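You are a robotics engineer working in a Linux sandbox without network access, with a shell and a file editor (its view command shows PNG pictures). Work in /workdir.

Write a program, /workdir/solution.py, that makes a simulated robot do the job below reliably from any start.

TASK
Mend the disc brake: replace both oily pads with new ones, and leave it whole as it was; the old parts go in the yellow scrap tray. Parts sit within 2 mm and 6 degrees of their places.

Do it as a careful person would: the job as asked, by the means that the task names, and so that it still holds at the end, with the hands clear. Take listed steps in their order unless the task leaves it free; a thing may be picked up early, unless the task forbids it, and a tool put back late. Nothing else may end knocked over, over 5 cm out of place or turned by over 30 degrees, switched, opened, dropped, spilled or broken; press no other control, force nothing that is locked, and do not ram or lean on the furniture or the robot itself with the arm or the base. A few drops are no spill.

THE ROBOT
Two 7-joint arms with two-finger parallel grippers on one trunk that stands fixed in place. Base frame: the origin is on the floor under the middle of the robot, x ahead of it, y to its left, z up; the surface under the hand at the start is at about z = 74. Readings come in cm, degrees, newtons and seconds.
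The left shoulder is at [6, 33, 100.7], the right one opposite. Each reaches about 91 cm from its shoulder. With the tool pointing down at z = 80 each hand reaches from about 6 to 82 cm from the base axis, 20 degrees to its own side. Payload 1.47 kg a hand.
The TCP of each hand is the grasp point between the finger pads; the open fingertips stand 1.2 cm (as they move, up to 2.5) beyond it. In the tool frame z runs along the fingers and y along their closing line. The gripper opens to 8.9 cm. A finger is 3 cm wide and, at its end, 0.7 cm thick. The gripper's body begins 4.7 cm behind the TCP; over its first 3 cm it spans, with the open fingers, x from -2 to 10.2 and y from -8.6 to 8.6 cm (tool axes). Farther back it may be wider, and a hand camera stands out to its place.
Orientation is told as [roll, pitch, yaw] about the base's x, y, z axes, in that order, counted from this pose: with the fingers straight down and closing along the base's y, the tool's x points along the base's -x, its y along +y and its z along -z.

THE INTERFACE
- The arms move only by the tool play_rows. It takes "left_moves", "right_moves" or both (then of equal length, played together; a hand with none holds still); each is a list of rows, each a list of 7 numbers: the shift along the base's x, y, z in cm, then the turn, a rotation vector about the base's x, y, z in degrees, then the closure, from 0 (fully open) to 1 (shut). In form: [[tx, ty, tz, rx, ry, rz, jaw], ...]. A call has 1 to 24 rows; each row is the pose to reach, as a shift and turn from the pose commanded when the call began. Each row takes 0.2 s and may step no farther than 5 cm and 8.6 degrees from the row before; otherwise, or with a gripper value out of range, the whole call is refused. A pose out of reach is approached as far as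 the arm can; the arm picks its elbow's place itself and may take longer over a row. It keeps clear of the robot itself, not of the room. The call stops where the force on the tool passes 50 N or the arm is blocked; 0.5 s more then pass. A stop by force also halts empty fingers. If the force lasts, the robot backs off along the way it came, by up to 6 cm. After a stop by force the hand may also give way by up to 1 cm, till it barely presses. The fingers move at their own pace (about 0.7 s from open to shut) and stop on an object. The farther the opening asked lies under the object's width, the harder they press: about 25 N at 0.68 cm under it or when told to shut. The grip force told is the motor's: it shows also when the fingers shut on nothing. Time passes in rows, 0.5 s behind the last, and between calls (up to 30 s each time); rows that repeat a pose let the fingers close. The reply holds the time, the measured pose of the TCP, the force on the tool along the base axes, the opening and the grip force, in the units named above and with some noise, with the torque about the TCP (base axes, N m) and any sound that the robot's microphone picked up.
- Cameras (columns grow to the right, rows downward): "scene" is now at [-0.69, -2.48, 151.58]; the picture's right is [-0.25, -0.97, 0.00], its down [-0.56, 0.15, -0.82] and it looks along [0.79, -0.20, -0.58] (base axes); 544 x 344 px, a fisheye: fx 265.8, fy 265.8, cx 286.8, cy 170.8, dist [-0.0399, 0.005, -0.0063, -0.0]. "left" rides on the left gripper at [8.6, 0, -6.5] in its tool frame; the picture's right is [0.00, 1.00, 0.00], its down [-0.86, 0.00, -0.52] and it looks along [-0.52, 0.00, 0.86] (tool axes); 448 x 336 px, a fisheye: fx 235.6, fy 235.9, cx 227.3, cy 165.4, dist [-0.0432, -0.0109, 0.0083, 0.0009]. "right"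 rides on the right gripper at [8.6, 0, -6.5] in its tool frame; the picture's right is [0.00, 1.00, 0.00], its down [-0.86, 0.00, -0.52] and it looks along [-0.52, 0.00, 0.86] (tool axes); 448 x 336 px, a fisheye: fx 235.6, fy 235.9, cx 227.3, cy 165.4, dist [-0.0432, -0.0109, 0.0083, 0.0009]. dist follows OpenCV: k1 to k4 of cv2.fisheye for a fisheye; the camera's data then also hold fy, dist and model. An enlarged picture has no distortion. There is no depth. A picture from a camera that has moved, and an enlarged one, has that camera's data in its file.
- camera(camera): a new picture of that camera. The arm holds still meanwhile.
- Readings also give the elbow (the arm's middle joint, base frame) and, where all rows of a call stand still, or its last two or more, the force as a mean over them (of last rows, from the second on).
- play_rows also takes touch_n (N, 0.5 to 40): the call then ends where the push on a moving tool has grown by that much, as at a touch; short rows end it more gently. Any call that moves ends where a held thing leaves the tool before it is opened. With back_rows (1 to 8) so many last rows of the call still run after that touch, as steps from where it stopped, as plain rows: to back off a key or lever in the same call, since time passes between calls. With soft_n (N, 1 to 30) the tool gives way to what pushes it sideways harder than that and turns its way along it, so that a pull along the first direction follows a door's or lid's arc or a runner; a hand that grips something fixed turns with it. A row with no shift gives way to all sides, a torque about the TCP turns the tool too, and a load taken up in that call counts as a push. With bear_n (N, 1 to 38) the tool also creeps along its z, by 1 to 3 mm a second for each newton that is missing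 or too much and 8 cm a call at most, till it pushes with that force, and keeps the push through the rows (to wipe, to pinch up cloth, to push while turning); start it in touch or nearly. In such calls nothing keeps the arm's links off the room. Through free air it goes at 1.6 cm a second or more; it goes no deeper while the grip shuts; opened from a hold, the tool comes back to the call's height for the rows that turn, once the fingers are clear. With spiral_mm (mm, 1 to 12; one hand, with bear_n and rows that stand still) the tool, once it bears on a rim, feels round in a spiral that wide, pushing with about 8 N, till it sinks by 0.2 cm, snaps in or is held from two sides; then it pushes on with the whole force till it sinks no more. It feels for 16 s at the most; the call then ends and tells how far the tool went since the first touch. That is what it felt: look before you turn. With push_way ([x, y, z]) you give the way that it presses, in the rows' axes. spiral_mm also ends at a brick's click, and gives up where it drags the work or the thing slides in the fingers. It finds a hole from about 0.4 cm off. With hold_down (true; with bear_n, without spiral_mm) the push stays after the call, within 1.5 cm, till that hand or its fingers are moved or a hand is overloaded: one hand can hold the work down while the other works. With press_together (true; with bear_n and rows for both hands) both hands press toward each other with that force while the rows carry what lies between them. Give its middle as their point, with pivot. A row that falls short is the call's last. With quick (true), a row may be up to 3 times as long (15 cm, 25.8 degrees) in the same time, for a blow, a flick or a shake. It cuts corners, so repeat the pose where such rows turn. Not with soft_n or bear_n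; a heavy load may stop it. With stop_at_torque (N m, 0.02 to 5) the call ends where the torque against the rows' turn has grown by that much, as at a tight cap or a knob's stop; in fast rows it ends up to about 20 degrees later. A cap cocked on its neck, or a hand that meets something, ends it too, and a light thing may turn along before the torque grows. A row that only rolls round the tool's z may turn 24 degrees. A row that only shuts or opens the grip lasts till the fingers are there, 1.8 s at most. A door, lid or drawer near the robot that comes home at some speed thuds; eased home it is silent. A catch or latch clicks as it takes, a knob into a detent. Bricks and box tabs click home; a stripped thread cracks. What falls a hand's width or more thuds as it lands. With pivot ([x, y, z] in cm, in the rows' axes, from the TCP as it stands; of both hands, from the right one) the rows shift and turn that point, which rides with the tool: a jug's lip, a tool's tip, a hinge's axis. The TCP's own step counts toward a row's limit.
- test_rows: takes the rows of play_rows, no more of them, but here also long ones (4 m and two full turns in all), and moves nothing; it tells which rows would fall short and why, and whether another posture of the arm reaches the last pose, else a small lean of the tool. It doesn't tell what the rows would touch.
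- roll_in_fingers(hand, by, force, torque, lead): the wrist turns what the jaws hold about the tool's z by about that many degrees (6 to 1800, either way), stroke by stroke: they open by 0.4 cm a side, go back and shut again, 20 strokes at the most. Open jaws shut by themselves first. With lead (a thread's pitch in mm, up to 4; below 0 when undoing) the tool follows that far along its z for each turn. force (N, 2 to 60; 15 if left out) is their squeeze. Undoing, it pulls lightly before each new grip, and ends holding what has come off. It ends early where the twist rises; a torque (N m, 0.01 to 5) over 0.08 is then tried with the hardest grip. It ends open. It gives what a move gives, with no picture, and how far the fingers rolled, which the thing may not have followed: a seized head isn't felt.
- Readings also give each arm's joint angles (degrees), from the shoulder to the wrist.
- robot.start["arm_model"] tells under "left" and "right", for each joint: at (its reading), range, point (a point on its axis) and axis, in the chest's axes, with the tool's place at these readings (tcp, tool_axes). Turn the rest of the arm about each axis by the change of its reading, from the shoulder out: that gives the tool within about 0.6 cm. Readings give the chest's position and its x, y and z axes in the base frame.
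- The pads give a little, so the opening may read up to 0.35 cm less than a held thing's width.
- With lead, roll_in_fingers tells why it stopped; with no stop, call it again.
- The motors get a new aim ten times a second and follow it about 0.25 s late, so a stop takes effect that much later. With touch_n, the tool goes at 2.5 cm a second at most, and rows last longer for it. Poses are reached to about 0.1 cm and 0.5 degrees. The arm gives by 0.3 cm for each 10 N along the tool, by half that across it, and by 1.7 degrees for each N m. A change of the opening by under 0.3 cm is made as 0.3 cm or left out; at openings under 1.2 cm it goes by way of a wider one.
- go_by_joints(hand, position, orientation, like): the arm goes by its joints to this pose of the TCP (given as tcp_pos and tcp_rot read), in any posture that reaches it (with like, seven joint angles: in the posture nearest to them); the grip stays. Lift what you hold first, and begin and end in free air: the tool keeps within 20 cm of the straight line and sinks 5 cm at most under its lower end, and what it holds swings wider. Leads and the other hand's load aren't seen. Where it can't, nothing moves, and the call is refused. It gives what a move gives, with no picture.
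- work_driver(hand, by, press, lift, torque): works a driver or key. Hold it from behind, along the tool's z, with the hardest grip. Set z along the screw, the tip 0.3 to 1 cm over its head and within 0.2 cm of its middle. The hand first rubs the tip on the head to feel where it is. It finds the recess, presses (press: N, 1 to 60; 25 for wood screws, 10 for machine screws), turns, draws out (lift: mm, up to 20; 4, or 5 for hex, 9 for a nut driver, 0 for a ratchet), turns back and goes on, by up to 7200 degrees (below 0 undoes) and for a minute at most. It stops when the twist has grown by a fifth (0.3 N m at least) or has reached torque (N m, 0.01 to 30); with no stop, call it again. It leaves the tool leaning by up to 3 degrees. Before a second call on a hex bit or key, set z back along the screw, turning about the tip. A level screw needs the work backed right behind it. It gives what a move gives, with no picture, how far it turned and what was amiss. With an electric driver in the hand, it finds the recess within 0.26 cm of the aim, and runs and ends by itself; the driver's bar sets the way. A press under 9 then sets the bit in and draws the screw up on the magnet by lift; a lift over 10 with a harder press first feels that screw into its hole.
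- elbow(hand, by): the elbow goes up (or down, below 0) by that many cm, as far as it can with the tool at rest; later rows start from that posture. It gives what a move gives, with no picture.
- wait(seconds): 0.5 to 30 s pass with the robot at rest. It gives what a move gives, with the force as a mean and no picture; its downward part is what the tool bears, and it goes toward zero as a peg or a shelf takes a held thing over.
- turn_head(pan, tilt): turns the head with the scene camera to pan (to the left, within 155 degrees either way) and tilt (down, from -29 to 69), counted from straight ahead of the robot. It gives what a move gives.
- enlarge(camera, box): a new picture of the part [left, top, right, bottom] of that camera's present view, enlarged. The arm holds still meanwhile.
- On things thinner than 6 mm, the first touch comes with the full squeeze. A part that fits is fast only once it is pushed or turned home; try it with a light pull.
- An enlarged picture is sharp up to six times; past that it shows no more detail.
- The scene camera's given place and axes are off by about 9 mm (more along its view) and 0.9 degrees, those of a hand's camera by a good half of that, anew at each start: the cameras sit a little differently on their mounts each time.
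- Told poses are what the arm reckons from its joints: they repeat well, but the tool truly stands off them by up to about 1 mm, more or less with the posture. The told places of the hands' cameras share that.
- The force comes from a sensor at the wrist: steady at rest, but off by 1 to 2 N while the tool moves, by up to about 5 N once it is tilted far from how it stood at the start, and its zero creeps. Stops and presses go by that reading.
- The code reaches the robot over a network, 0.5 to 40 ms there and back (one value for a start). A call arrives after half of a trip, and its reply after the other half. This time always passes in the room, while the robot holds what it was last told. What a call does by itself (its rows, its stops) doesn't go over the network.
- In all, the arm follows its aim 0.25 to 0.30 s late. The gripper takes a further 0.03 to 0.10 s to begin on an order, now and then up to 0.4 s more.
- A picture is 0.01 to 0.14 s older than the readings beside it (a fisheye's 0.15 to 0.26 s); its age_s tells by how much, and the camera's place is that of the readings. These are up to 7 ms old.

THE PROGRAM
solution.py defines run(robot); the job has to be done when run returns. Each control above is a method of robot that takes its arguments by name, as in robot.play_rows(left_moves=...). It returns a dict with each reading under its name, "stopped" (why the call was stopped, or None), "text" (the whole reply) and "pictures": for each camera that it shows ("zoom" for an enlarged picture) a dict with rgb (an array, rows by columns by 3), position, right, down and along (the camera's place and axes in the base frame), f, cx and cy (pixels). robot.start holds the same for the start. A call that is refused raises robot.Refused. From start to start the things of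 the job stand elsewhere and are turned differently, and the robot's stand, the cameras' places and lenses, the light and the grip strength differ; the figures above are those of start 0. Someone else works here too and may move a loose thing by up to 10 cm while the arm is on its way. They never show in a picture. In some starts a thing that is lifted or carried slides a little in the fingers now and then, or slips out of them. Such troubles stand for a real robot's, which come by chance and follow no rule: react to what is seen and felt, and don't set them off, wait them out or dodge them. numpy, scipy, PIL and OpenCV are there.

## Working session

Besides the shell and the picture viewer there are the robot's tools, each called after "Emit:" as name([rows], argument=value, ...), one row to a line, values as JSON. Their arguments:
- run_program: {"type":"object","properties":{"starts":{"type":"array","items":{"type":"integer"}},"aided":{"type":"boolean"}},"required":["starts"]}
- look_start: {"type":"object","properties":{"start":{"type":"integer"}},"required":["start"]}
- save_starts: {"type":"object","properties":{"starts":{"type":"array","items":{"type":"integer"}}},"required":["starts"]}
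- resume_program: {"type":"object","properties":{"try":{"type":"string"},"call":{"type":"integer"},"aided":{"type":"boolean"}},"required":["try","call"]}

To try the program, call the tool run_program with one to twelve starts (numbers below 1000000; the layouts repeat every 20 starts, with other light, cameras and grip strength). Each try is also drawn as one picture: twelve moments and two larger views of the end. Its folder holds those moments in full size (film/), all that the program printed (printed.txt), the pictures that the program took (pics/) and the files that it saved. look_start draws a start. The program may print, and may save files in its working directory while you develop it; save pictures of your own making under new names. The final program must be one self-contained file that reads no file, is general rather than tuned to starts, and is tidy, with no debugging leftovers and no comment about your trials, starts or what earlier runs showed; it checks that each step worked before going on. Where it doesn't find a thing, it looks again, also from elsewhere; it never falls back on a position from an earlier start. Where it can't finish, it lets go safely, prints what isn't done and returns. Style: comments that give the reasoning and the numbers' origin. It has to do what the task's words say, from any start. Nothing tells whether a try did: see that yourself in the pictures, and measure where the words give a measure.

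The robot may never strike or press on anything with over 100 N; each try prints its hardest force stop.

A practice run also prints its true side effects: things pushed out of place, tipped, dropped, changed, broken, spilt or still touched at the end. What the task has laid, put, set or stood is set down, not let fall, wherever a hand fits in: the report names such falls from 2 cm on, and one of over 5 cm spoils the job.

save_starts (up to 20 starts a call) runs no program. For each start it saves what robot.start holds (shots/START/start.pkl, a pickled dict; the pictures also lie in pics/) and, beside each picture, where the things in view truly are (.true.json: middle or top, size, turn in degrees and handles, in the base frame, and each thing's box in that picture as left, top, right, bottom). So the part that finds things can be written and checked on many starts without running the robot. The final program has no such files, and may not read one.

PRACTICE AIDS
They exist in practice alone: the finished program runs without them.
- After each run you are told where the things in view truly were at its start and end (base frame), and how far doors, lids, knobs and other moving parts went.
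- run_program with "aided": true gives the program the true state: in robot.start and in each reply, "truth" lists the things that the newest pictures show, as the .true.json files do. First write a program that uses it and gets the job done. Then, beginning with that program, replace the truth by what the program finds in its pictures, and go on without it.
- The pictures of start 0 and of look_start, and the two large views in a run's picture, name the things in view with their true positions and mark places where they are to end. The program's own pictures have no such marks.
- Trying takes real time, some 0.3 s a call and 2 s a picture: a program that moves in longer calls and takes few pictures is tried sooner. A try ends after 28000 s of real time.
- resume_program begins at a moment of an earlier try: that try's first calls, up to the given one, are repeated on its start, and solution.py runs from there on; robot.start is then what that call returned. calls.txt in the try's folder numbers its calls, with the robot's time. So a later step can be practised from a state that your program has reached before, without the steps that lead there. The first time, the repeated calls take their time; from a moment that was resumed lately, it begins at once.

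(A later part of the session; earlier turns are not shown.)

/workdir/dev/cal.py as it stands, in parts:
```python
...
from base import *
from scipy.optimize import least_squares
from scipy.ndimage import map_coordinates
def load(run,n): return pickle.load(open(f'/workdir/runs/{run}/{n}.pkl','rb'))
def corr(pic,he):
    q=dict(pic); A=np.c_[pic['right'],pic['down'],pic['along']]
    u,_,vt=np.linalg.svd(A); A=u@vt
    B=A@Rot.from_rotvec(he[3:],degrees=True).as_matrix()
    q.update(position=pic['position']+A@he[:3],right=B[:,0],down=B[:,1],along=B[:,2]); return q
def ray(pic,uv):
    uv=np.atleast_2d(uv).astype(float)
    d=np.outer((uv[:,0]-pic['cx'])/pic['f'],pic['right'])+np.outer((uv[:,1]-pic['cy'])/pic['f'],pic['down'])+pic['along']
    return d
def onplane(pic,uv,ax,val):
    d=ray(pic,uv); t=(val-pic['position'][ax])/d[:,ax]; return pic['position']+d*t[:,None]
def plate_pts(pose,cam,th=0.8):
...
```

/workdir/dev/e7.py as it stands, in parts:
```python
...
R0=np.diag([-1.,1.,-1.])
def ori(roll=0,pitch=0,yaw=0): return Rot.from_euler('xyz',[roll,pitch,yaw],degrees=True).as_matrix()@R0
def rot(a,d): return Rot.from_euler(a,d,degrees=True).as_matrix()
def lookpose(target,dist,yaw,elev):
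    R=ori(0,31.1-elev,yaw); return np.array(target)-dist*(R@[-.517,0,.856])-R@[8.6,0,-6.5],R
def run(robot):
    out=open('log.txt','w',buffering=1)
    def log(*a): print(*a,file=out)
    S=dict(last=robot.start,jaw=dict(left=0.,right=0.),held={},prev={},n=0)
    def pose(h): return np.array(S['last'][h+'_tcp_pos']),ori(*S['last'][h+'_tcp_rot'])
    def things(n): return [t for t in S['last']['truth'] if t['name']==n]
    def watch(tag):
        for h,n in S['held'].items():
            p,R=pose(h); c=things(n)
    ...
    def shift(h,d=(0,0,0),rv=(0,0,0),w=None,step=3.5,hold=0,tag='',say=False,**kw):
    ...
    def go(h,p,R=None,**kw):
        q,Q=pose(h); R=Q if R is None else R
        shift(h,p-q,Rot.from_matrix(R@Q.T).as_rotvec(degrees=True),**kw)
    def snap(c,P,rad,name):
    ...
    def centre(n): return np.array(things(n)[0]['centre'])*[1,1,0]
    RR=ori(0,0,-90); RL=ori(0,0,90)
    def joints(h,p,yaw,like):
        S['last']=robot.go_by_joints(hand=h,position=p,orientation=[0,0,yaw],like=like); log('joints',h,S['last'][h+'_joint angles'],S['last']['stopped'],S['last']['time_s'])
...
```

```bash
cd /workdir; python3 - <<'E'
s=open('dev/e7.py').read()
s=s.replace("def run(robot):",'''from scipy.optimize import least_squares
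def fk(m,q):
    R=np.eye(3); t=np.zeros(3)
    for a,p,dq in zip(m['axis'],m['point'],np.array(q)-m['at']):
        Q=Rot.from_rotvec(np.array(a)/np.linalg.norm(a)*dq,degrees=True).as_matrix(); t=R@(p-Q@p)+t; R=R@Q
    return R@m['tcp']+t+[0,0,100.71],R@np.array(m['tool_axes']).T
def nat(m,p,R):
    lo,hi=np.array(m['range']).T; sy=m['point'][0][1]
    az=np.degrees(np.arctan2(np.sign(sy)*(sy-p[1]),p[0]-6))
    q0=np.array([az+20,20,-25,100,0,70,-60.]); w=np.array([1,0,2,0,1,0,.3])*1e-3
    def res(q):
        a,B=fk(m,q); return np.r_[a-p,Rot.from_matrix(B@R.T).as_rotvec(degrees=True)*.3,(q-q0)*w]
    return least_squares(res,q0,bounds=(lo+12,hi-12),max_nfev=60).x
def run(robot):''')
a=s.index("    def joints(h,p,yaw,like):")
s=s[:a]+'''    def J(h,tag): log(' J',tag,h[0],np.int32(S['last'][h+'_joint angles']))
    def station(h,p,R,tag=''):
        q=nat(robot.start['arm_model'][h],np.array(p,float),R); t0=S['last']['time_s']; q0=np.int32(S['last'][h+'_joint angles'])
        S['last']=robot.go_by_joints(hand=h,position=[float(x) for x in p],orientation=[float(x) for x in Rot.from_matrix(R@R0).as_euler('xyz',degrees=True)],like=[float(x) for x in q])
        log('station',tag,h[0],q0,'->',np.int32(S['last'][h+'_joint angles']),'dq %.0f'%abs(q-S['last'][h+'_joint angles']).max(),'err',(pose(h)[0]-p).round(2),S['last']['stopped'] or '','%.1fs'%(S['last']['time_s']-t0)); watch(tag)
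    station('left',[40,34,104],ori(0,0,45)); station('right',[40,-34,104],ori(0,0,-45))
    robot.turn_head(pan=0,tilt=55); snap('scene',0,0,'scene'); C=centre('brake caliper')
    for h,s in (('right',-1),('left',1)):
        for i,(yaw,pitch,ty) in enumerate([(90,0,0),(20,0,0),(90,0,12),(160,0,0),(90,0,-15),(90,22,0)]):
            R=rot('y',ty)@ori(0,pitch,s*yaw); p=C+[0,0,76]-24*(R@[-.45,0,.893])-R@[8.6,0,-6.5]
            if i==0: station(h,p+[0,0,6],R,'cal'); go(h,p,R,hold=1)
            else: station(h,p,R,f'cal{i}'); shift(h)
            snap(h,C+[0,0,76],10.5,f'{h}{i}')
        if h=='right': go(h,C+[-5,-25,98],RR)
    go('left',*lookpose(C+[0,14,77],24,90,9),hold=1); snap('left',C+[0,14,77],14,'stands')
    RH=rot('y',-30)@ori(0,0,45); K=centre('brake caliper'); off=RH@[1.35,0,2.4]
    shift('left',w=0); station('left',K+[-5,5,90]-off,RH,'prehold'); shift('left'); snap('left',K+[0,0,76],10.5,'prehold'); K=centre('brake caliper')
    go('left',K+[-4.6,3.5,77]-off,RH); go('left',K+[-4.6,3.5,75.5]-off,RH,touch_n=3,tag='touch',say=True)
    shift('left',bear_n=20,hold_down=True,push_way=[0,0,-1],hold=3,tag='hold',say=True); J('left','hold')
    RP=rot('x',25)@RR; RF=rot('y',30)@RP
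    go('right',C+[0,-3.5,89]-RP@[.95,0,1.95],RP,w=2.4,hold=1); snap('right',C+[0,0,76],10.5,'prepin'); snap('right',C+[0,-1,82.3],4,'prepin_z'); C=centre('brake caliper')
    H=C+[0,-2.25,82.32]
    go('right',H-RP@[.95,0,1.95+1.5],RP); go('right',H-RP@[.95,0,1.95],RP,touch_n=6)
    shift('right',w=0,tag='grip pin',say=True); J('right','grip')
    shift('right',[0,-1.45,0],step=.4,tag='pull1',say=True,hold=2); shift('right',w=2.2); snap('right',C+[0,-2,82.3],4,'pin_half0'); H=np.array(things('pad pin')[0]['centre'])+[0,-1.8,0]; log('head',H-C,things('pad pin')[0]['tilt'])
    go('right',H-RF@[.7,0,1.65],RF,touch_n=5,tag='roll',say=True); go('right',H-RF@[.7,0,1.65],RF)
    shift('right',w=0,tag='regrip',say=True); S['held']['right']='pad pin'
    shift('right',[0,-3.6,0],step=.6,tag='pull2'); snap('right',C+[0,-4,82.3],3.2,'pin_out'); J('right','out')
    go('right',pose('right')[0]+[0,-2,3],RF,tag='pin up')
    go('right',C+[-8,-34,86],RP,tag='park'); J('right','park'); shift('left',[0,0,2]); shift('left',[-1,3,13],w=5.2)
    station('left',C+[0,-1,95],RL,'old')
    for side,fy in ((-1,-4.6),(1,0.1)):
        go('left',C+[0,side*.455-1,91],RL,w=5.2,hold=1); snap('left',C+[0,0,76],10.5,f'old{side}'); snap('left',C+[0,0,83],4,f'old{side}_z'); C=centre('brake caliper')
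        go('left',C+[0,side*.455-1,84.5],RL,step=2)
        shift('left',w=0,tag='grip old',say=True); S['held']['left']='oily pad'; S['prev'].pop('left',0); J('left','old')
        shift('left',[0,0,6],step=1.5,tag='lift old')
        Rt=ori(0,45,90); off=Rt@[-1,0,5.0]; T=centre('yellow scrap tray')
        go('left',T+[0,fy,83]-off,Rt,tag='carry old',hold=1); snap('left',T+[0,0,76],9,f'tray{side}');snap('left',T+[0,fy+1.5,84.5],3.3,f'oldheld{side}'); T=centre('yellow scrap tray')
        go('left',T+[0,fy,76.5]-off,Rt,tag='lower old')
        go('left',T+[0,fy,75.1]-off,Rt,touch_n=2.5,tag='down'); J('left','tray')
        del S['held']['left']; shift('left',w=4.8)
        shift('left',[0,0,11]); log('  laid',[(t['centre'],t['tilt']) for t in things('oily pad')])
    snap('left',T+[0,0,76],9,'tray_end')
    for side,sy in ((1,17),(-1,11)):
        station('left',C+[0,sy,93],RL,'new'); go('left',C+[0,sy,87],RL,w=5.2,hold=1); snap('left',C+[0,sy,77.5],4.5,f'new{side}'); C=centre('brake caliper')
        t=min(things('new silver pad'),key=lambda t:np.linalg.norm(t['centre']-C-[0,sy,77]))
        P=np.array(t['centre'])*[1,1,0]+[0,-side*.07,0]; e=0 if side==1 else -1
        go('left',P+[0,e,85],RL); go('left',P+[0,e,79.9],RL,step=2)
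        shift('left',w=0,tag='grip new',say=True); S['held']['left']='new silver pad'; S['prev'].pop('left',0); snap('left',P+[0,0,77.7],3.3,f'grip{side}')
        shift('left',[0,0,3],step=1,tag='lift new'); shift('left',[0,0,7.6],tag='lift new',hold=1); snap('left',P+[0,0,88.3],3.3,f'lift{side}')
        go('left',C+[0,side*.25+e,90.5],RL,tag='carry new'); go('left',C+[0,side*.25+e,89.2],RL,tag='carry new',hold=1); snap('left',C+[0,0,76],10.5,f'hover{side}'); snap('left',C+[0,0,86.2],3.6,f'hover{side}_z'); C=centre('brake caliper')
        t=max(things('new silver pad'),key=lambda t:t['centre'][2]); rel=t['centre']-pose('left')[0]+[0,-side*.07,0]
        go('left',C+[0,side*.25,84.3]-rel,RL,touch_n=3,tag='enter')
        go('left',C+[0,side*.5,84.3]-rel,RL,tag='side',hold=1); snap('left',C+[0,0,83.3],3.6,f'enter{side}')
        go('left',C+[0,side*.5,81.7]-rel,RL,touch_n=5,tag='seat',say=True); log('torque',S['last']['left_ft_torque']); J('left','seat')
        del S['held']['left']; shift('left',w=5.0); shift('left',[0,0,6.5],hold=1); snap('left',C+[0,0,76],10.5,f'seated{side}'); snap('left',C+[0,0,83],4,f'seated{side}_z'); log('  seated',[((t['centre']-C).round(2).tolist(),t['tilt']) for t in things('new silver pad')])
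    shift('left',w=0); station('left',C+[-11.5,2.5,94],ori(0,0,40),'sideview'); go('left',C+[-11.5,2.5,87.5],hold=1)
    go('right',C+[0,-12,87],RF,tag='back'); go('right',C+[0,-6.9,82.32]-RF@[.7,0,1.65],RF,hold=1,tag='front'); J('right','front')
    snap('right',C+[0,0,76],10.5,'pinR'); snap('right',C+[0,-4,82.3],3.2,'pinR_z'); snap('left',C+[0,0,77],10,'pinL'); snap('left',C+[0,-4,82.3],4,'pinL_z'); C=centre('brake caliper')
    rel=things('pad pin')[0]['centre']-pose('right')[0]
    go('right',C+[0,-.37-4.0,82.32]-rel,RF,tag='front')
    shift('right',[0,2.7,0],touch_n=4,tag='in1',say=True); log('pin',(things('pad pin')[0]['centre']-centre('brake caliper')).round(2))
    del S['held']['right']; shift('right',w=2.2); shift('right',RF@[0,0,-3]); snap('left',C+[0,-2,82.3],4,'pin_half'); log('pin',(things('pad pin')[0]['centre']-centre('brake caliper')).round(2))
    go('left',C+[-8,28,98],ori(0,0,60))
    go('right',C+[0,-2,93],RR,w=8.0); RQ=ori(0,0,0); station('right',C+[0,-.9,92],RQ,'pliers'); shift('right'); snap('right',C+[0,0,76],10.5,'pliers'); snap('right',C+[0,-1,82.3],4.5,'pliers_z'); C=centre('brake caliper')
    go('right',C+[0,-.8,84],RQ); go('right',C+[0,-.8,82.5],RQ,touch_n=5)
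    shift('right',w=6.6,tag='near',say=True); shift('right',[0,.5,0],w=0,step=.25,hold=3,tag='squeeze',say=True); shift('right',hold=2,tag='squeezed',say=True)
    shift('right',w=6.8); shift('right',[0,0,10],hold=1); snap('right',C+[0,0,76],10.5,'end'); snap('right',C+[0,-1,82.3],4,'end_z')
    print('END pin',(things('pad pin')[0]['centre']-centre('brake caliper')).round(2))
'''
open('dev/e8.py','w').write(s)
E
cp dev/e8.py solution.py
```

```text
(no output)
```

Emit:
run_program(starts=[11,17], aided=true)

```text
start 11: the program ran to its end; ended at 172 s after 169 calls; force stops 1, the hardest at 50 N; side effects: none; picture: runs/013_start11/film.png
truly, at the start (base frame, cm): new silver pad middle [45.5, 29.0, 77.3], turned -90.0 degrees; new silver pad middle [45.5, 23.0, 77.3], turned 90.0 degrees; pad pin middle [45.5, 11.6, 82.3], turned 0.0 degrees; oily pad middle [45.5, 12.5, 81.9], turned -90.0 degrees; oily pad middle [45.5, 11.5, 81.9], turned 90.0 degrees; scrap tray top [44.5, -4.5, 75.3], turned -90.0 degrees; yellow scrap tray middle [44.5, -4.5, 75.9], turned -90.0 degrees; brake caliper middle [45.5, 12.0, 78.8], turned -90.0 degrees; brake board middle [43.5, 12.0, 75.1], turned -90.0 degrees; brake leaflet middle [68.8, 14.6, 87.3], turned -87.0 degrees; green lead middle [58.6, -31.0, 74.3]
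truly, at the end (base frame, cm): new silver pad middle [45.6, 27.3, 76.0], turned -90.0 degrees; new silver pad middle [45.6, 16.3, 76.3], turned 89.0 degrees; pad pin middle [45.5, 8.9, 82.2], turned 0.0 degrees; oily pad middle [44.5, -2.1, 75.6], turned -90.0 degrees; oily pad middle [44.4, -7.2, 75.6], turned -90.0 degrees; scrap tray top [44.5, -4.5, 75.3], turned -90.0 degrees; brake caliper middle [45.5, 11.7, 78.8], turned -90.0 degrees; brake board middle [43.5, 12.0, 75.1], turned -90.0 degrees; yellow scrap tray middle [44.5, -4.5, 75.9], turned -90.0 degrees; brake leaflet middle [68.8, 14.6, 87.3], turned -87.0 degrees
END pin [ 0.  -2.8 82.2]

start 17: the program crashed; ended at 19 s after 11 calls; force stops 0; side effects: none; picture: runs/013_start17/film.png
truly, at the start (base frame, cm): new silver pad middle [55.5, 29.0, 77.3], turned -90.0 degrees; new silver pad middle [55.5, 23.0, 77.3], turned 90.0 degrees; oily pad middle [55.5, 12.5, 81.9], turned -90.0 degrees; oily pad middle [55.5, 11.5, 81.9], turned 90.0 degrees; scrap tray top [54.5, -4.5, 75.3], turned -90.0 degrees; yellow scrap tray middle [54.5, -4.5, 75.9], turned -90.0 degrees; brake caliper middle [55.5, 12.0, 78.8], turned -90.0 degrees; brake board middle [53.5, 12.0, 75.1], turned -90.0 degrees
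truly, at the end (base frame, cm): new silver pad middle [55.5, 29.0, 77.3], turned -90.0 degrees; new silver pad middle [55.5, 23.0, 77.3], turned 90.0 degrees; pad pin middle [55.5, 11.6, 82.3], turned 0.0 degrees; oily pad middle [55.5, 12.5, 81.9], turned -90.0 degrees; oily pad middle [55.5, 11.5, 81.9], turned 90.0 degrees; scrap tray top [54.5, -4.5, 75.3], turned -90.0 degrees; brake caliper middle [55.5, 12.0, 78.8], turned -90.0 degrees; brake board middle [53.5, 12.0, 75.1], turned -90.0 degrees; yellow scrap tray middle [54.5, -4.5, 75.9], turned -90.0 degrees; brake leaflet middle [80.4, 17.2, 87.3], turned -96.0 degrees
Traceback (most recent call last):
  File "solution.py", line 76, in run
    else: station(h,p,R,f'cal{i}'); shift(h)
          ~~~~~~~^^^^^^^^^^^^^^^^^
  File "solution.py", line 68, in station
    S['last']=robot.go_by_joints(hand=h,position=[float(x) for x in p],orientation=[float(x) for x in Rot.from_matrix(R@R0).as_euler('xyz',degrees=True)],like=[float(x) for x in q])
              ~~~~~~~~~~~~~~~~~~^^^^^^^^^^^^^^^^^^^^^^^^^^^^^^^^^^^^^^^^^^^^^^^^^^^^^^^^^^^^^^^^^^^^^^^^^^^^^^^^^^^^^^^^^^^^^^^^^^^^^^^^^^^^^^^^^^^^^^^^^^^^^^^^^^^^^^^^^^^^^^^^^^^^^
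Refused: it found no way there; nothing moved
```

```bash
cd /workdir; cut -c1-200 runs/013_start11/log.txt; tail -3 runs/013_start17/log.txt
```

```text
station  l [-82 -19  61 113  17  76 153] -> [  25  -29  -21  130  -11   77 -125] dq 0 err [-0.02 -0.03  0.04]  6.3s
station  r [  46  -14   -7  114   -1   79 -140] -> [  25  -29  -21  130  -10   77 -126] dq 0 err [0.05 0.02 0.01]  1.9s
station cal r [  25  -29  -21  130  -10   77 -126] -> [ 64  30 -20  76  10  74 -45] dq 3 err [ 0.07  0.14 -0.02]  3.5s
station cal1 r [ 64  32 -19  84  11  65 -46] -> [  66   27  -19   91   10   62 -115] dq 4 err [ 0.03 -0.03 -0.02]  2.2s
station cal2 r [  66   27  -19   91   10   62 -115] -> [ 57  47 -23  59  24  86 -54] dq 1 err [0.06 0.05 0.03]  2.1s
station cal3 r [ 57  47 -23  59  24  86 -54] -> [ 64  33 -22  82  13  66  20] dq 1 err [0.05 0.02 0.07]  2.3s
station cal4 r [ 64  33 -22  82  13  66  19] -> [ 76  22 -22 103  -6  47 -29] dq 3 err [-0.06  0.03 -0.03]  1.8s
station cal5 r [ 76  22 -22 103  -6  47 -29] -> [ 59  15 -18 113  32  41 -70] dq 4 err [-0.04  0.04  0.04]  1.6s
station cal l [  25  -29  -21  130  -11   77 -125] -> [ 52  -2 -21 119  -1  62 -58] dq 3 err [ 0.01 -0.1  -0.  ]  2.1s
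station cal1 l [ 51   1 -21 125   1  53 -60] -> [  49   -3  -19  130   -1   52 -129] dq 5 err [-0.01 -0.07 -0.01]  2.1s
station cal2 l [  49   -3  -19  130   -1   52 -129] -> [ 45  15 -21 107  11  69 -70] dq 3 err [0.06 0.05 0.01]  1.9s
station cal3 l [ 45  15 -21 107  11  69 -70] -> [ 52   4 -25 122   2  54   6] dq 2 err [-0.02 -0.02  0.01]  2.4s
station cal4 l [ 52   4 -25 122   2  54   5] -> [ 55 -11 -19 143 -21  37 -37] dq 2 err [-0.04  0.02  0.04]  1.6s
station cal5 l [ 55 -11 -19 143 -21  37 -37] -> [ 43  -6 -27 137  25  45 -92] dq 1 err [ 0.02 -0.   -0.02]  1.9s
station prehold l [  33  -11  -35  137   19   53 -103] -> [ 41 -32 -15 161 -45  30 -72] dq 1 err [-0.09 -0.03 -0.02]  2.2s
touch l [40.56, 16.37, 78.83] F [-0.9, 0.2, 1.6] w 0.0 g 22.4 stopped in row 
hold l [40.56, 16.38, 78.78] F [-6.5, 3.9, 20.2] w 0.0 g 23.1  
 J hold l [  25    1   -4  152 -105   10   -9]
grip pin r [45.55, 8.04, 83.69] F [1.1, -0.4, -0.3] w 1.08 g 28.4  
 J grip r [ 59  21 -17 117  48  33 -86]
pull1 r [45.53, 6.95, 83.69] F [3.4, 5.0, -0.2] w 1.08 g 28.2  
head [ 0.  -3.3 82.4] 90
roll r [46.16, 7.0, 83.39] F [0.6, -1.1, -0.5] w 2.16 g 0.1  
regrip r [46.11, 7.34, 83.44] F [2.9, -0.9, -0.5] w 0.96 g 27.8  
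pull2 r [46.08, 3.82, 83.5] F [0.5, -0.9, -0.4] w 0.96 g 27.9  ['heard: pop']
  HELD pull2 69.2 right pad pin [2.36 0.06 2.47] 89 w 0.96
 J out r [ 42  33 -16  98  47  73 -80]
 J park r [  36  -19  -29  157   24   38 -100]
station old l [ 37 -36 -13 163 -42  30 -76] -> [ 47  -2 -18 122   0  60 -60] dq 5 err [-0.01 -0.04  0.06]  1.8s
grip old l [45.59, 10.47, 84.56] F [-0.4, 0.2, 0.4] w 4.16 g 28.0  
 J old l [ 46   7 -17 129   3  43 -63]
  HELD lift old 82.4 left oily pad [-0.92 -0.03  2.94] 0 w 4.16
  SLIP carry old 84.3 left oily pad [-1.67  0.    3.23] 42 w 4.2
 J tray l [  45   22   -8  124   88   36 -128]
  laid [([45.6, 12.4, 81.9], 0), ([44.4, -7.2, 75.6], 95)]
grip old l [45.56, 11.3, 84.47] F [-0.5, 0.1, 0.0] w 4.16 g 27.7  
 J old l [ 42   7 -14 130   2  42 -63]
  HELD lift old 94.2 left oily pad [-1.06  0.01  2.57] 0 w 4.16
 J tray l [  41   20  -10  129   88   40 -134]
  laid [([44.5, -2.1, 75.6], 85), ([44.4, -7.2, 75.6], 95)]
station new l [  42    4  -11  131   70   41 -113] -> [ 30 -12 -23 135  -5  56 -79] dq 0 err [-0.01  0.06 -0.05]  2.3s
grip new l [45.5, 28.98, 79.91] F [-0.3, 0.1, 0.3] w 4.16 g 27.7  
  HELD look 108.0 left new silver pad [-0.02 -0.1   2.61] 2 w 4.16
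carry new l [45.62, 18.64, 90.53] F [-0.1, 0.0, 0.1] w 0.0 g 22.8 stopped in row 4 (left hand): the held thing left the tool; the commanded pose is now the measured one ['heard: thud']
  SLIP carry new 111.7 left new silver pad [-4.21  0.14 13.24] 1 w 0.0
  SLIP carry new 112.9 left new silver pad [-10.74   0.13  11.9 ] 1 w 0.0
  SLIP enter 118.7 left new silver pad [-21.44   0.13  18.81] 1 w 0.0
seat l [45.68, 1.65, 93.6] F [-0.2, -0.1, 0.4] w 0.0 g 22.3  
  SLIP seat 121.3 left new silver pad [-21.16   0.15  16.41] 1 w 0.0
torque [0.01, -0.02, 0.0]
 J seat l [ 42   8  -4 111   0  60 -52]
  seated [([0.0, 15.4, 76.0], 63), ([-0.1, 11.0, 77.3], 1)]
station new l [ 41   5  -3 104   0  69 -51] -> [ 38 -10 -23 133  -5  55 -71] dq 0 err [-0.08  0.12 -0.04]  1.5s
grip new l [45.52, 21.95, 79.94] F [-0.2, -0.1, 0.4] w 4.16 g 28.0  
  HELD look 129.1 left new silver pad [-1.05 -0.07  2.64] 2 w 4.16
carry new l [45.62, 12.64, 90.53] F [0.0, 0.1, -0.2] w 0.0 g 15.5 stopped in row 4 (left hand): the held thing left the tool; the commanded pose is now the measured one ['heard: thud']
  SLIP carry new 132.9 left new silver pad [-3.84 -0.03 14.24] 83 w 0.0
  SLIP carry new 133.8 left new silver pad [-5.86 -0.05 12.94] 83 w 0.0
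  SLIP enter 138.1 left new silver pad [-10.77  -0.27  20.9 ] 83 w 0.0
  SLIP side 139.1 left new silver pad [-11.03  -0.26  20.89] 83 w 0.0
seat l [45.47, 5.48, 94.7] F [-0.1, 0.0, 0.3] w 0.0 g 15.9  
  SLIP seat 140.7 left new silver pad [-11.02  -0.17  18.4 ] 83 w 0.0
torque [0.01, 0.0, 0.01]
 J seat l [ 44   3 -10 116   0  60 -55]
  seated [([0.0, 15.4, 76.0], 63), ([0.1, 4.6, 76.3], 83)]
station sideview l [ 44   0  -9 108   0  70 -55] -> [ 56 -26 -21 145 -10  60 -97] dq 2 err [-0.02  0.05  0.02]  1.8s
 J front r [ 44  34 -19  98  49  73 -81]
in1 r [46.2, 6.02, 83.4] F [0.6, -1.9, 0.4] w 0.96 g 28.4 stopped in row 
pin [ 0.  -2.7 82.3]
pin [-0.1 -2.8 82.3]
station pliers r [ 67  25 -25  91  12  65 -50] -> [  63   26  -18   90    9   64 -137] dq 4 err [-0.04  0.03 -0.01]  2.5s
near r [45.71, 10.81, 83.91] F [-0.4, 0.2, 2.6] w 7.52 g 0.4 stopped in row 1 (right hand): the force on the tool passed its limit at 50 N (the readings are from after the stop); the commanded pose is
squeeze r [45.83, 11.72, 84.86] F [-1.1, 2.1, 13.9] w 3.2 g 27.8  ['stops so far: 1, the hardest at 50 N']
  MOVED squeeze brake caliper [-0.1 -0.2  0.   0. ]
squeezed r [45.83, 11.72, 84.86] F [-1.4, 2.0, 14.0] w 3.2 g 27.9  ['stops so far: 1, the hardest at 50 N']
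 r [45.83, 11.72, 84.85] F [0.0, 0.0, 0.3] w 6.8 g 0.1  ['stops so far: 1, the hardest at 50 N']
 r [45.69, 11.39, 93.94] F [-0.2, 0.0, 0.3] w 6.8 g 0.1  ['stops so far: 1, the hardest at 50 N']
station  r [  37  -11    1  113    0   77 -140] -> [  25  -29  -21  130  -10   77 -126] dq 0 err [ 0.09  0.17 -0.01]  2.1s
station cal r [  25  -29  -21  130  -10   77 -126] -> [ 51  54 -21  37  16  90 -51] dq 1 err [ 0.05 -0.06 -0.01]  5.1s
station cal1 r [ 54  50 -20  54  16  77 -52] -> [  54   42  -17   66   12   72 -122] dq 5 err [-0.04 -0.05 -0.04]  2.3s
```

View /workdir/runs/013_start11/film.png

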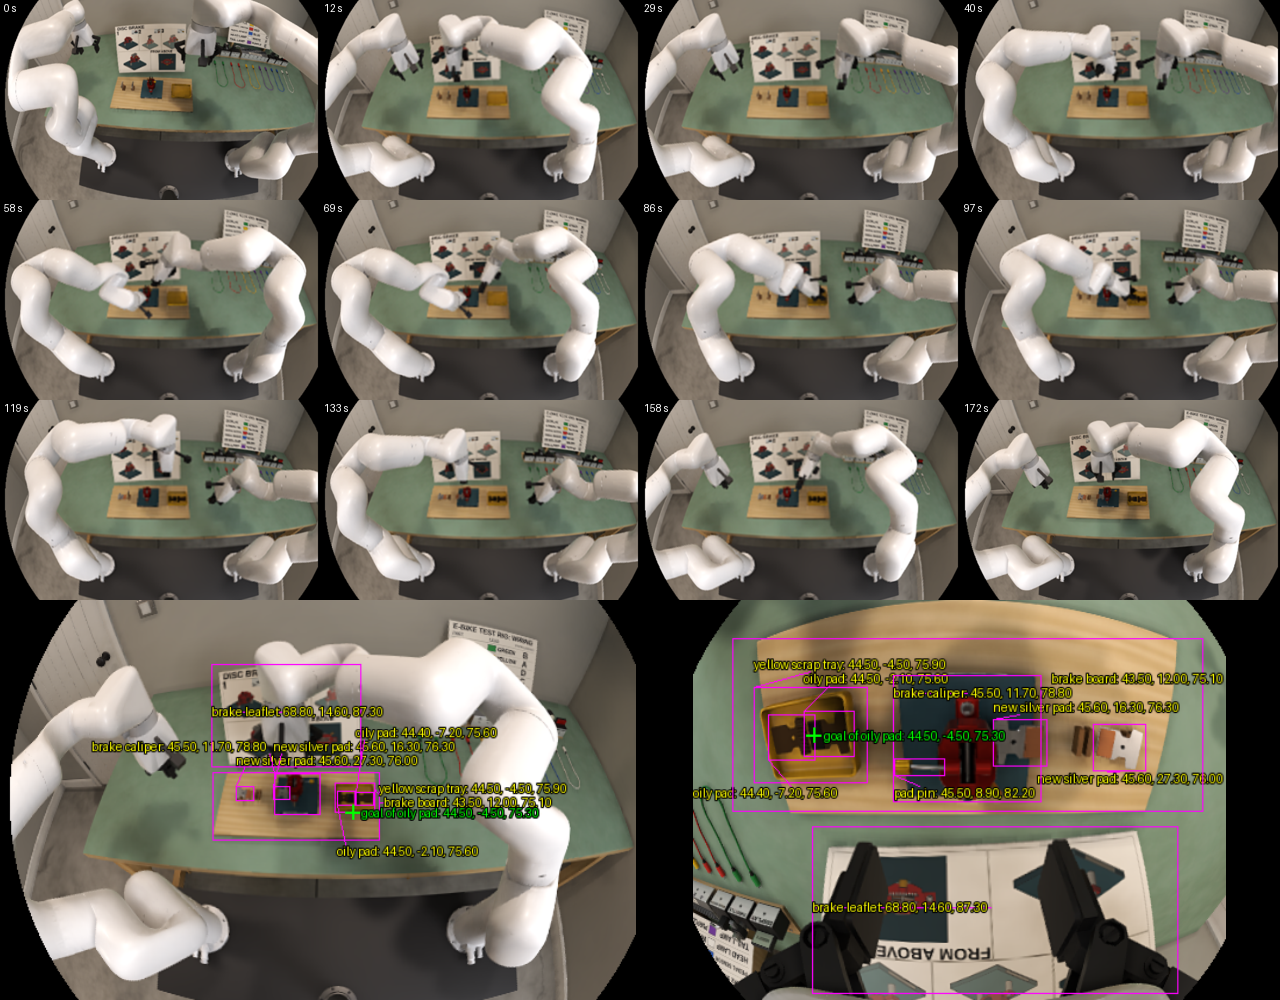

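```bash
cd /workdir; python3 - <<'E'
s=open('dev/e8.py').read()
s=s.replace("[(90,0,0),(20,0,0),(90,0,12),(160,0,0),(90,0,-15),(90,22,0)]","[(90,0,0),(20,0,0),(160,0,0),(90,0,-18),(90,22,0)]")
s=s.replace("""    shift('right',[0,2.7,0],touch_n=4,tag='in1',say=True); log(""","""    for k in range(4):
        togo=-1.75-(things('pad pin')[0]['centre']-centre('brake caliper'))[1]
        if togo<.1: break
        shift('right',[0,togo,0],touch_n=5,step=.3,tag='in1',say=True); shift('right',hold=1,tag='rest',say=True)
    log(""")
s=s.replace("    go('right',C+[0,-.8,84],RQ); go('right',C+[0,-.8,82.5],RQ,touch_n=5)","    go('right',C+[0,-.8,86.5],RQ); go('right',C+[0,-.8,82.5],RQ,touch_n=5)")
s=s.replace("        watch(tag)\n    def go","        watch(tag)\n        if 'left the tool' in l['text']: print('DROP',tag,l['time_s']); raise SystemExit\n    def go")
open('dev/e8.py','w').write(s)
E
cp dev/e8.py solution.py
```

```text
(no output)
```

Emit:
run_program(starts=[11,31,51,17], aided=true)

```text
start 11: the program ran to its end; ended at 169 s after 170 calls; force stops 0; side effects: none; picture: runs/014_start11/film.png
truly, at the start (base frame, cm): new silver pad middle [45.5, 29.0, 77.3], turned -90.0 degrees; new silver pad middle [45.5, 23.0, 77.3], turned 90.0 degrees; pad pin middle [45.5, 11.6, 82.3], turned 0.0 degrees; oily pad middle [45.5, 12.5, 81.9], turned -90.0 degrees; oily pad middle [45.5, 11.5, 81.9], turned 90.0 degrees; scrap tray top [44.5, -4.5, 75.3], turned -90.0 degrees; yellow scrap tray middle [44.5, -4.5, 75.9], turned -90.0 degrees; brake caliper middle [45.5, 12.0, 78.8], turned -90.0 degrees; brake board middle [43.5, 12.0, 75.1], turned -90.0 degrees; brake leaflet middle [68.8, 14.6, 87.3], turned -87.0 degrees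; green lead middle [58.6, -31.0, 74.3]
truly, at the end (base frame, cm): new silver pad middle [45.6, 12.6, 81.9], turned -90.0 degrees; new silver pad middle [45.6, 11.6, 81.9], turned 90.0 degrees; pad pin middle [45.6, 11.7, 82.3], turned 0.0 degrees; oily pad middle [44.5, -2.2, 75.6], turned -90.0 degrees; oily pad middle [44.4, -7.2, 75.6], turned -90.0 degrees; scrap tray top [44.5, -4.5, 75.3], turned -90.0 degrees; brake caliper middle [45.5, 12.1, 78.8], turned -90.0 degrees; brake board middle [43.5, 12.0, 75.1], turned -90.0 degrees; yellow scrap tray middle [44.5, -4.5, 75.9], turned -90.0 degrees; brake leaflet middle [68.8, 14.6, 87.3], turned -87.0 degrees
END pin [ 0.1 -0.4 82.3]

start 31: the program ran to its end; ended at 172 s after 170 calls; force stops 0; side effects: none; picture: runs/014_start31/film.png
truly, at the start (base frame, cm): new silver pad middle [45.5, 29.0, 77.3], turned -90.0 degrees; new silver pad middle [45.5, 23.0, 77.3], turned 90.0 degrees; pad pin middle [45.5, 11.7, 82.3], turned 0.0 degrees; oily pad middle [45.5, 12.5, 81.9], turned -90.0 degrees; oily pad middle [45.5, 11.5, 81.9], turned 90.0 degrees; scrap tray top [44.5, -4.5, 75.3], turned -90.0 degrees; yellow scrap tray middle [44.5, -4.5, 75.9], turned -90.0 degrees; brake caliper middle [45.5, 12.0, 78.8], turned -90.0 degrees; brake board middle [43.5, 12.0, 75.1], turned -90.0 degrees; brake leaflet middle [68.8, 14.6, 87.3], turned -87.0 degrees
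truly, at the end (base frame, cm): new silver pad middle [45.5, 12.3, 81.9], turned -91.0 degrees; new silver pad middle [45.5, 11.3, 81.9], turned 89.0 degrees; pad pin middle [45.5, 11.4, 82.3], turned -2.0 degrees; oily pad middle [44.4, -2.2, 75.6], turned -89.0 degrees; oily pad middle [44.4, -7.2, 75.6], turned -88.0 degrees; scrap tray top [44.5, -4.5, 75.3], turned -90.0 degrees; brake caliper middle [45.5, 11.8, 78.8], turned -91.0 degrees; brake board middle [43.5, 12.0, 75.1], turned -90.0 degrees; yellow scrap tray middle [44.5, -4.5, 75.9], turned -90.0 degrees; brake leaflet middle [68.8, 14.6, 87.3], turned -87.0 degrees
END pin [ 0.  -0.4 82.3]

start 51: the program ran to its end; ended at 169 s after 170 calls; force stops 0; side effects: none; picture: runs/014_start51/film.png
truly, at the start (base frame, cm): new silver pad middle [45.5, 29.0, 77.3], turned -90.0 degrees; new silver pad middle [45.5, 23.0, 77.3], turned 90.0 degrees; pad pin middle [45.5, 11.7, 82.3], turned 0.0 degrees; oily pad middle [45.5, 12.5, 81.9], turned -90.0 degrees; oily pad middle [45.5, 11.5, 81.9], turned 90.0 degrees; scrap tray top [44.5, -4.5, 75.3], turned -90.0 degrees; yellow scrap tray middle [44.5, -4.5, 75.9], turned -90.0 degrees; brake caliper middle [45.5, 12.0, 78.8], turned -90.0 degrees; brake board middle [43.5, 12.0, 75.1], turned -90.0 degrees; brake leaflet middle [68.8, 14.6, 87.3], turned -87.0 degrees; green lead middle [58.7, -31.0, 74.3]; green plug middle [70.2, -28.0, 74.6], turned -90.0 degrees
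truly, at the end (base frame, cm): new silver pad middle [45.6, 12.5, 81.9], turned -90.0 degrees; new silver pad middle [45.6, 11.5, 81.9], turned 90.0 degrees; pad pin middle [45.6, 11.7, 82.3], turned 0.0 degrees; oily pad middle [44.5, -2.0, 75.6], turned -89.0 degrees; oily pad middle [44.5, -6.9, 75.6], turned -89.0 degrees; scrap tray top [44.5, -4.5, 75.3], turned -90.0 degrees; brake caliper middle [45.6, 12.0, 78.8], turned -90.0 degrees; brake board middle [43.5, 12.0, 75.1], turned -90.0 degrees; yellow scrap tray middle [44.5, -4.5, 75.9], turned -90.0 degrees; brake leaflet middle [68.8, 14.6, 87.3], turned -87.0 degrees
END pin [ 0.  -0.3 82.3]

start 17: the program ran to its end; ended at 179 s after 170 calls; force stops 0; side effects: none; picture: runs/014_start17/film.png
truly, at the start (base frame, cm): new silver pad middle [55.5, 29.0, 77.3], turned -90.0 degrees; new silver pad middle [55.5, 23.0, 77.3], turned 90.0 degrees; oily pad middle [55.5, 12.5, 81.9], turned -90.0 degrees; oily pad middle [55.5, 11.5, 81.9], turned 90.0 degrees; scrap tray top [54.5, -4.5, 75.3], turned -90.0 degrees; yellow scrap tray middle [54.5, -4.5, 75.9], turned -90.0 degrees; brake caliper middle [55.5, 12.0, 78.8], turned -90.0 degrees; brake board middle [53.5, 12.0, 75.1], turned -90.0 degrees
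truly, at the end (base frame, cm): new silver pad middle [55.6, 12.4, 81.9], turned -90.0 degrees; new silver pad middle [55.6, 11.4, 81.9], turned 90.0 degrees; pad pin middle [55.6, 11.5, 82.3], turned 0.0 degrees; oily pad middle [54.4, -2.1, 75.6], turned -90.0 degrees; oily pad middle [54.5, -7.2, 75.6], turned -90.0 degrees; scrap tray top [54.5, -4.5, 75.3], turned -90.0 degrees; brake caliper middle [55.6, 11.9, 78.8], turned -90.0 degrees; brake board middle [53.5, 12.0, 75.1], turned -90.0 degrees; yellow scrap tray middle [54.5, -4.5, 75.9], turned -90.0 degrees; brake leaflet middle [80.4, 17.2, 87.3], turned -96.0 degrees
END pin [ 0.  -0.4 82.3]
```

```bash
cd /workdir; for s in 11 31 51 17; do echo == $s; grep -E "SLIP|MOVED|^seat|torque|in1|rest|squee|near|^pin|pull|heard" runs/014_start$s/log.txt | cut -c1-130; done; ls runs/014_start11 | tr '\n' ' '
```

```text
== 11
pull1 r [45.53, 6.94, 83.71] F [3.8, 4.8, -0.4] w 1.12 g 28.0  
pull2 r [46.09, 3.77, 83.53] F [0.4, -1.0, -0.6] w 0.96 g 27.8  ['heard: pop']
  HELD pull2 66.0 right pad pin [2.3  0.07 2.47] 90 w 0.96
seat l [45.58, 12.42, 86.53] F [-0.7, -0.2, 0.2] w 4.16 g 27.8 stopped in row 
torque [0.02, -0.02, 0.0]
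seat l [45.56, 10.43, 84.46] F [0.0, 0.2, 0.7] w 4.16 g 28.0 stopped in row 
torque [-0.03, -0.04, -0.04]
in1 r [46.3, 6.01, 83.55] F [0.3, -1.5, 0.5] w 0.96 g 28.7 stopped in row 
rest r [46.3, 6.02, 83.55] F [0.2, -1.4, 0.2] w 0.96 g 27.9  
in1 r [46.31, 6.03, 83.55] F [-0.2, -1.8, 0.4] w 0.96 g 28.0 stopped in row 
rest r [46.31, 6.03, 83.55] F [-0.5, -1.9, 0.4] w 0.96 g 28.1  
in1 r [46.3, 6.87, 83.53] F [-1.3, -5.1, 1.3] w 0.96 g 27.8  
rest r [46.3, 6.88, 83.53] F [-1.2, -4.9, 1.1] w 0.96 g 28.0  
in1 r [46.31, 6.92, 83.53] F [-1.4, -5.7, 1.4] w 0.96 g 28.0  
rest r [46.33, 6.94, 83.52] F [-1.6, -5.7, 1.4] w 0.96 g 27.8  
pin [ 0.  -1.9 82.3]
pin [ 0.  -1.9 82.3]
near r [45.56, 11.05, 82.46] F [0.0, -1.2, 0.6] w 6.64 g 0.3  
squeeze r [45.58, 11.87, 82.64] F [0.3, 2.4, 1.8] w 4.88 g 27.8  ['heard: snap']
  MOVED squeeze brake caliper [-0.1  0.2  0.   0. ]
squeezed r [45.58, 11.87, 82.64] F [0.9, 3.2, 1.4] w 4.88 g 28.1  
== 31
pull1 r [45.39, 6.93, 83.75] F [3.4, 4.5, -0.2] w 1.13 g 27.8  
  MOVED pull1 brake caliper [-0.1 -0.4  0.  -0.2]
pull2 r [45.99, 3.78, 83.4] F [2.6, 0.7, 0.7] w 0.97 g 28.1  ['heard: pop']
  HELD pull2 67.5 right pad pin [2.6  0.   2.51] 90 w 0.97
seat l [45.58, 12.1, 86.2] F [0.3, -1.8, -1.0] w 4.17 g 27.9 stopped in row 
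torque [-0.1, -0.06, 0.0]
seat l [45.57, 10.21, 86.53] F [-0.9, 0.1, 0.0] w 4.17 g 27.9 stopped in row 
torque [0.0, -0.04, 0.01]
in1 r [46.04, 4.39, 83.28] F [2.4, 0.8, 0.7] w 0.97 g 27.9 stopped in row 
rest r [46.05, 4.39, 83.29] F [2.4, 0.8, 0.6] w 0.97 g 27.9  
in1 r [46.08, 5.54, 83.35] F [3.1, 1.1, 0.1] w 0.97 g 27.7 stopped in row 
rest r [46.08, 5.54, 83.35] F [2.8, 1.2, 0.4] w 0.97 g 28.4  
in1 r [46.08, 6.0, 83.34] F [4.0, 2.6, 0.0] w 0.97 g 28.0 stopped in row 
rest r [46.1, 5.92, 83.34] F [3.2, 2.5, 0.5] w 0.97 g 27.5  
in1 r [46.06, 6.36, 83.34] F [4.1, -1.6, 1.3] w 0.97 g 27.9  
rest r [46.06, 6.36, 83.34] F [4.0, -1.6, 1.4] w 0.97 g 27.9  
pin [-0.1 -1.9 82.3]
pin [-0.1 -1.9 82.3]
near r [45.71, 10.85, 82.41] F [0.4, -2.8, 0.1] w 6.67 g 0.9  
squeeze r [45.68, 11.59, 82.67] F [1.3, 0.2, 2.8] w 4.88 g 27.9  ['heard: snap']
squeezed r [45.68, 11.59, 82.67] F [1.3, 0.2, 2.9] w 4.88 g 28.3  
== 51
pull1 r [45.49, 6.97, 83.72] F [2.7, 5.1, 0.0] w 1.12 g 21.8  
pull2 r [46.14, 3.69, 83.36] F [0.1, 0.0, 0.1] w 0.95 g 21.6  ['heard: pop']
  HELD pull2 64.3 right pad pin [ 2.38 -0.01  2.49] 90 w 0.95
seat l [45.67, 12.4, 86.61] F [0.1, -0.2, 0.4] w 4.17 g 22.2 stopped in row 
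torque [0.0, 0.1, -0.01]
seat l [45.58, 10.53, 85.24] F [0.2, 0.5, -0.1] w 4.17 g 21.8 stopped in row 
torque [0.0, 0.1, -0.02]
in1 r [46.2, 6.41, 83.38] F [0.2, 1.7, -0.5] w 0.95 g 21.9 stopped in row 
rest r [46.21, 6.37, 83.38] F [-0.2, 1.6, -0.2] w 0.95 g 21.9  
in1 r [46.22, 6.83, 83.39] F [-0.5, -1.9, -0.6] w 0.95 g 22.0  
rest r [46.22, 6.84, 83.39] F [-0.2, -1.9, -0.5] w 0.95 g 21.3  
in1 r [46.22, 6.86, 83.39] F [-0.5, -2.6, -0.3] w 0.95 g 22.1  
rest r [46.22, 6.86, 83.39] F [-0.3, -2.4, -0.3] w 0.95 g 22.4  
in1 r [46.22, 6.95, 83.38] F [-1.3, -5.2, 0.7] w 0.95 g 22.2  
rest r [46.23, 6.96, 83.38] F [-1.5, -5.1, 0.6] w 0.95 g 21.8  
pin [ 0.  -1.9 82.4]
pin [ 0.  -1.9 82.3]
near r [45.65, 11.16, 82.5] F [0.3, -2.3, 0.1] w 6.69 g 1.4  
squeeze r [45.67, 11.81, 82.76] F [0.2, -0.5, 2.6] w 4.87 g 22.1  ['heard: snap']
squeezed r [45.67, 11.81, 82.76] F [0.0, -0.6, 3.0] w 4.87 g 22.3  
== 17
pull1 r [55.45, 7.12, 83.64] F [4.0, 6.4, -0.2] w 1.12 g 27.7  
pull2 r [56.05, 3.95, 83.32] F [-0.4, 0.4, -0.2] w 0.95 g 28.3  ['heard: pop']
  HELD pull2 68.9 right pad pin [2.46 0.03 2.42] 90 w 0.95
  SLIP carry old 84.5 left oily pad [-1.1   0.04  2.88] 42 w 4.16
seat l [55.67, 12.34, 85.34] F [0.2, -1.0, 0.1] w 4.16 g 27.5 stopped in row 
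torque [0.07, 0.02, 0.0]
seat l [55.74, 10.31, 86.55] F [-0.6, -0.3, 0.3] w 4.16 g 27.5 stopped in row 
torque [0.07, -0.01, 0.01]
in1 r [56.12, 6.3, 83.28] F [0.5, 1.6, -0.6] w 0.95 g 27.7 stopped in row 
rest r [56.13, 6.25, 83.26] F [-0.6, 1.9, 0.3] w 0.95 g 27.8  
in1 r [56.16, 6.74, 83.26] F [-2.1, -2.7, 1.5] w 0.95 g 28.5  
rest r [56.16, 6.74, 83.26] F [-1.8, -2.3, 1.2] w 0.95 g 28.0  
in1 r [56.16, 6.78, 83.26] F [-2.4, -3.5, 1.5] w 0.95 g 27.2  
rest r [56.17, 6.79, 83.26] F [-2.1, -3.5, 1.6] w 0.95 g 28.1  
in1 r [56.18, 6.85, 83.28] F [-3.1, -5.6, 1.6] w 0.95 g 27.7  
rest r [56.19, 6.87, 83.28] F [-3.1, -5.4, 2.0] w 0.95 g 28.0  
pin [ 0.  -1.8 82.3]
pin [ 0.  -1.8 82.3]
near r [55.64, 11.11, 82.47] F [-0.3, -0.2, 0.2] w 6.61 g 0.0  
squeeze r [55.63, 11.68, 82.69] F [-2.1, -0.5, 3.3] w 4.88 g 28.2  ['heard: snap']
squeezed r [55.63, 11.68, 82.69] F [-2.2, -0.9, 3.7] w 4.88 g 27.9  
calls.txt end.pkl end_z.pkl enter-1.pkl enter1.pkl film film.png grip-1.pkl grip1.pkl hover-1.pkl hover-1_z.pkl hover1.pkl hover1_z.pkl left0.pkl left1.pkl left2.pkl left3.pkl left4.pkl lift-1.pkl lift1.pkl log.txt new-1.pkl new1.pkl old-1.pkl old-1_z.pkl old1.pkl old1_z.pkl oldheld-1.pkl oldheld1.pkl pics pinL.pkl pinL_z.pkl pinR.pkl pinR_z.pkl pin_half.pkl pin_half0.pkl pin_out.pkl pliers.pkl pliers_z.pkl prehold.pkl prepin.pkl prepin_z.pkl printed.txt right0.pkl right1.pkl right2.pkl right3.pkl right4.pkl scene.pkl seated-1.pkl seated-1_z.pkl seated1.pkl seated1_z.pkl solution.py stands.pkl tray-1.pkl tray1.pkl tray_end.pkl 
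```

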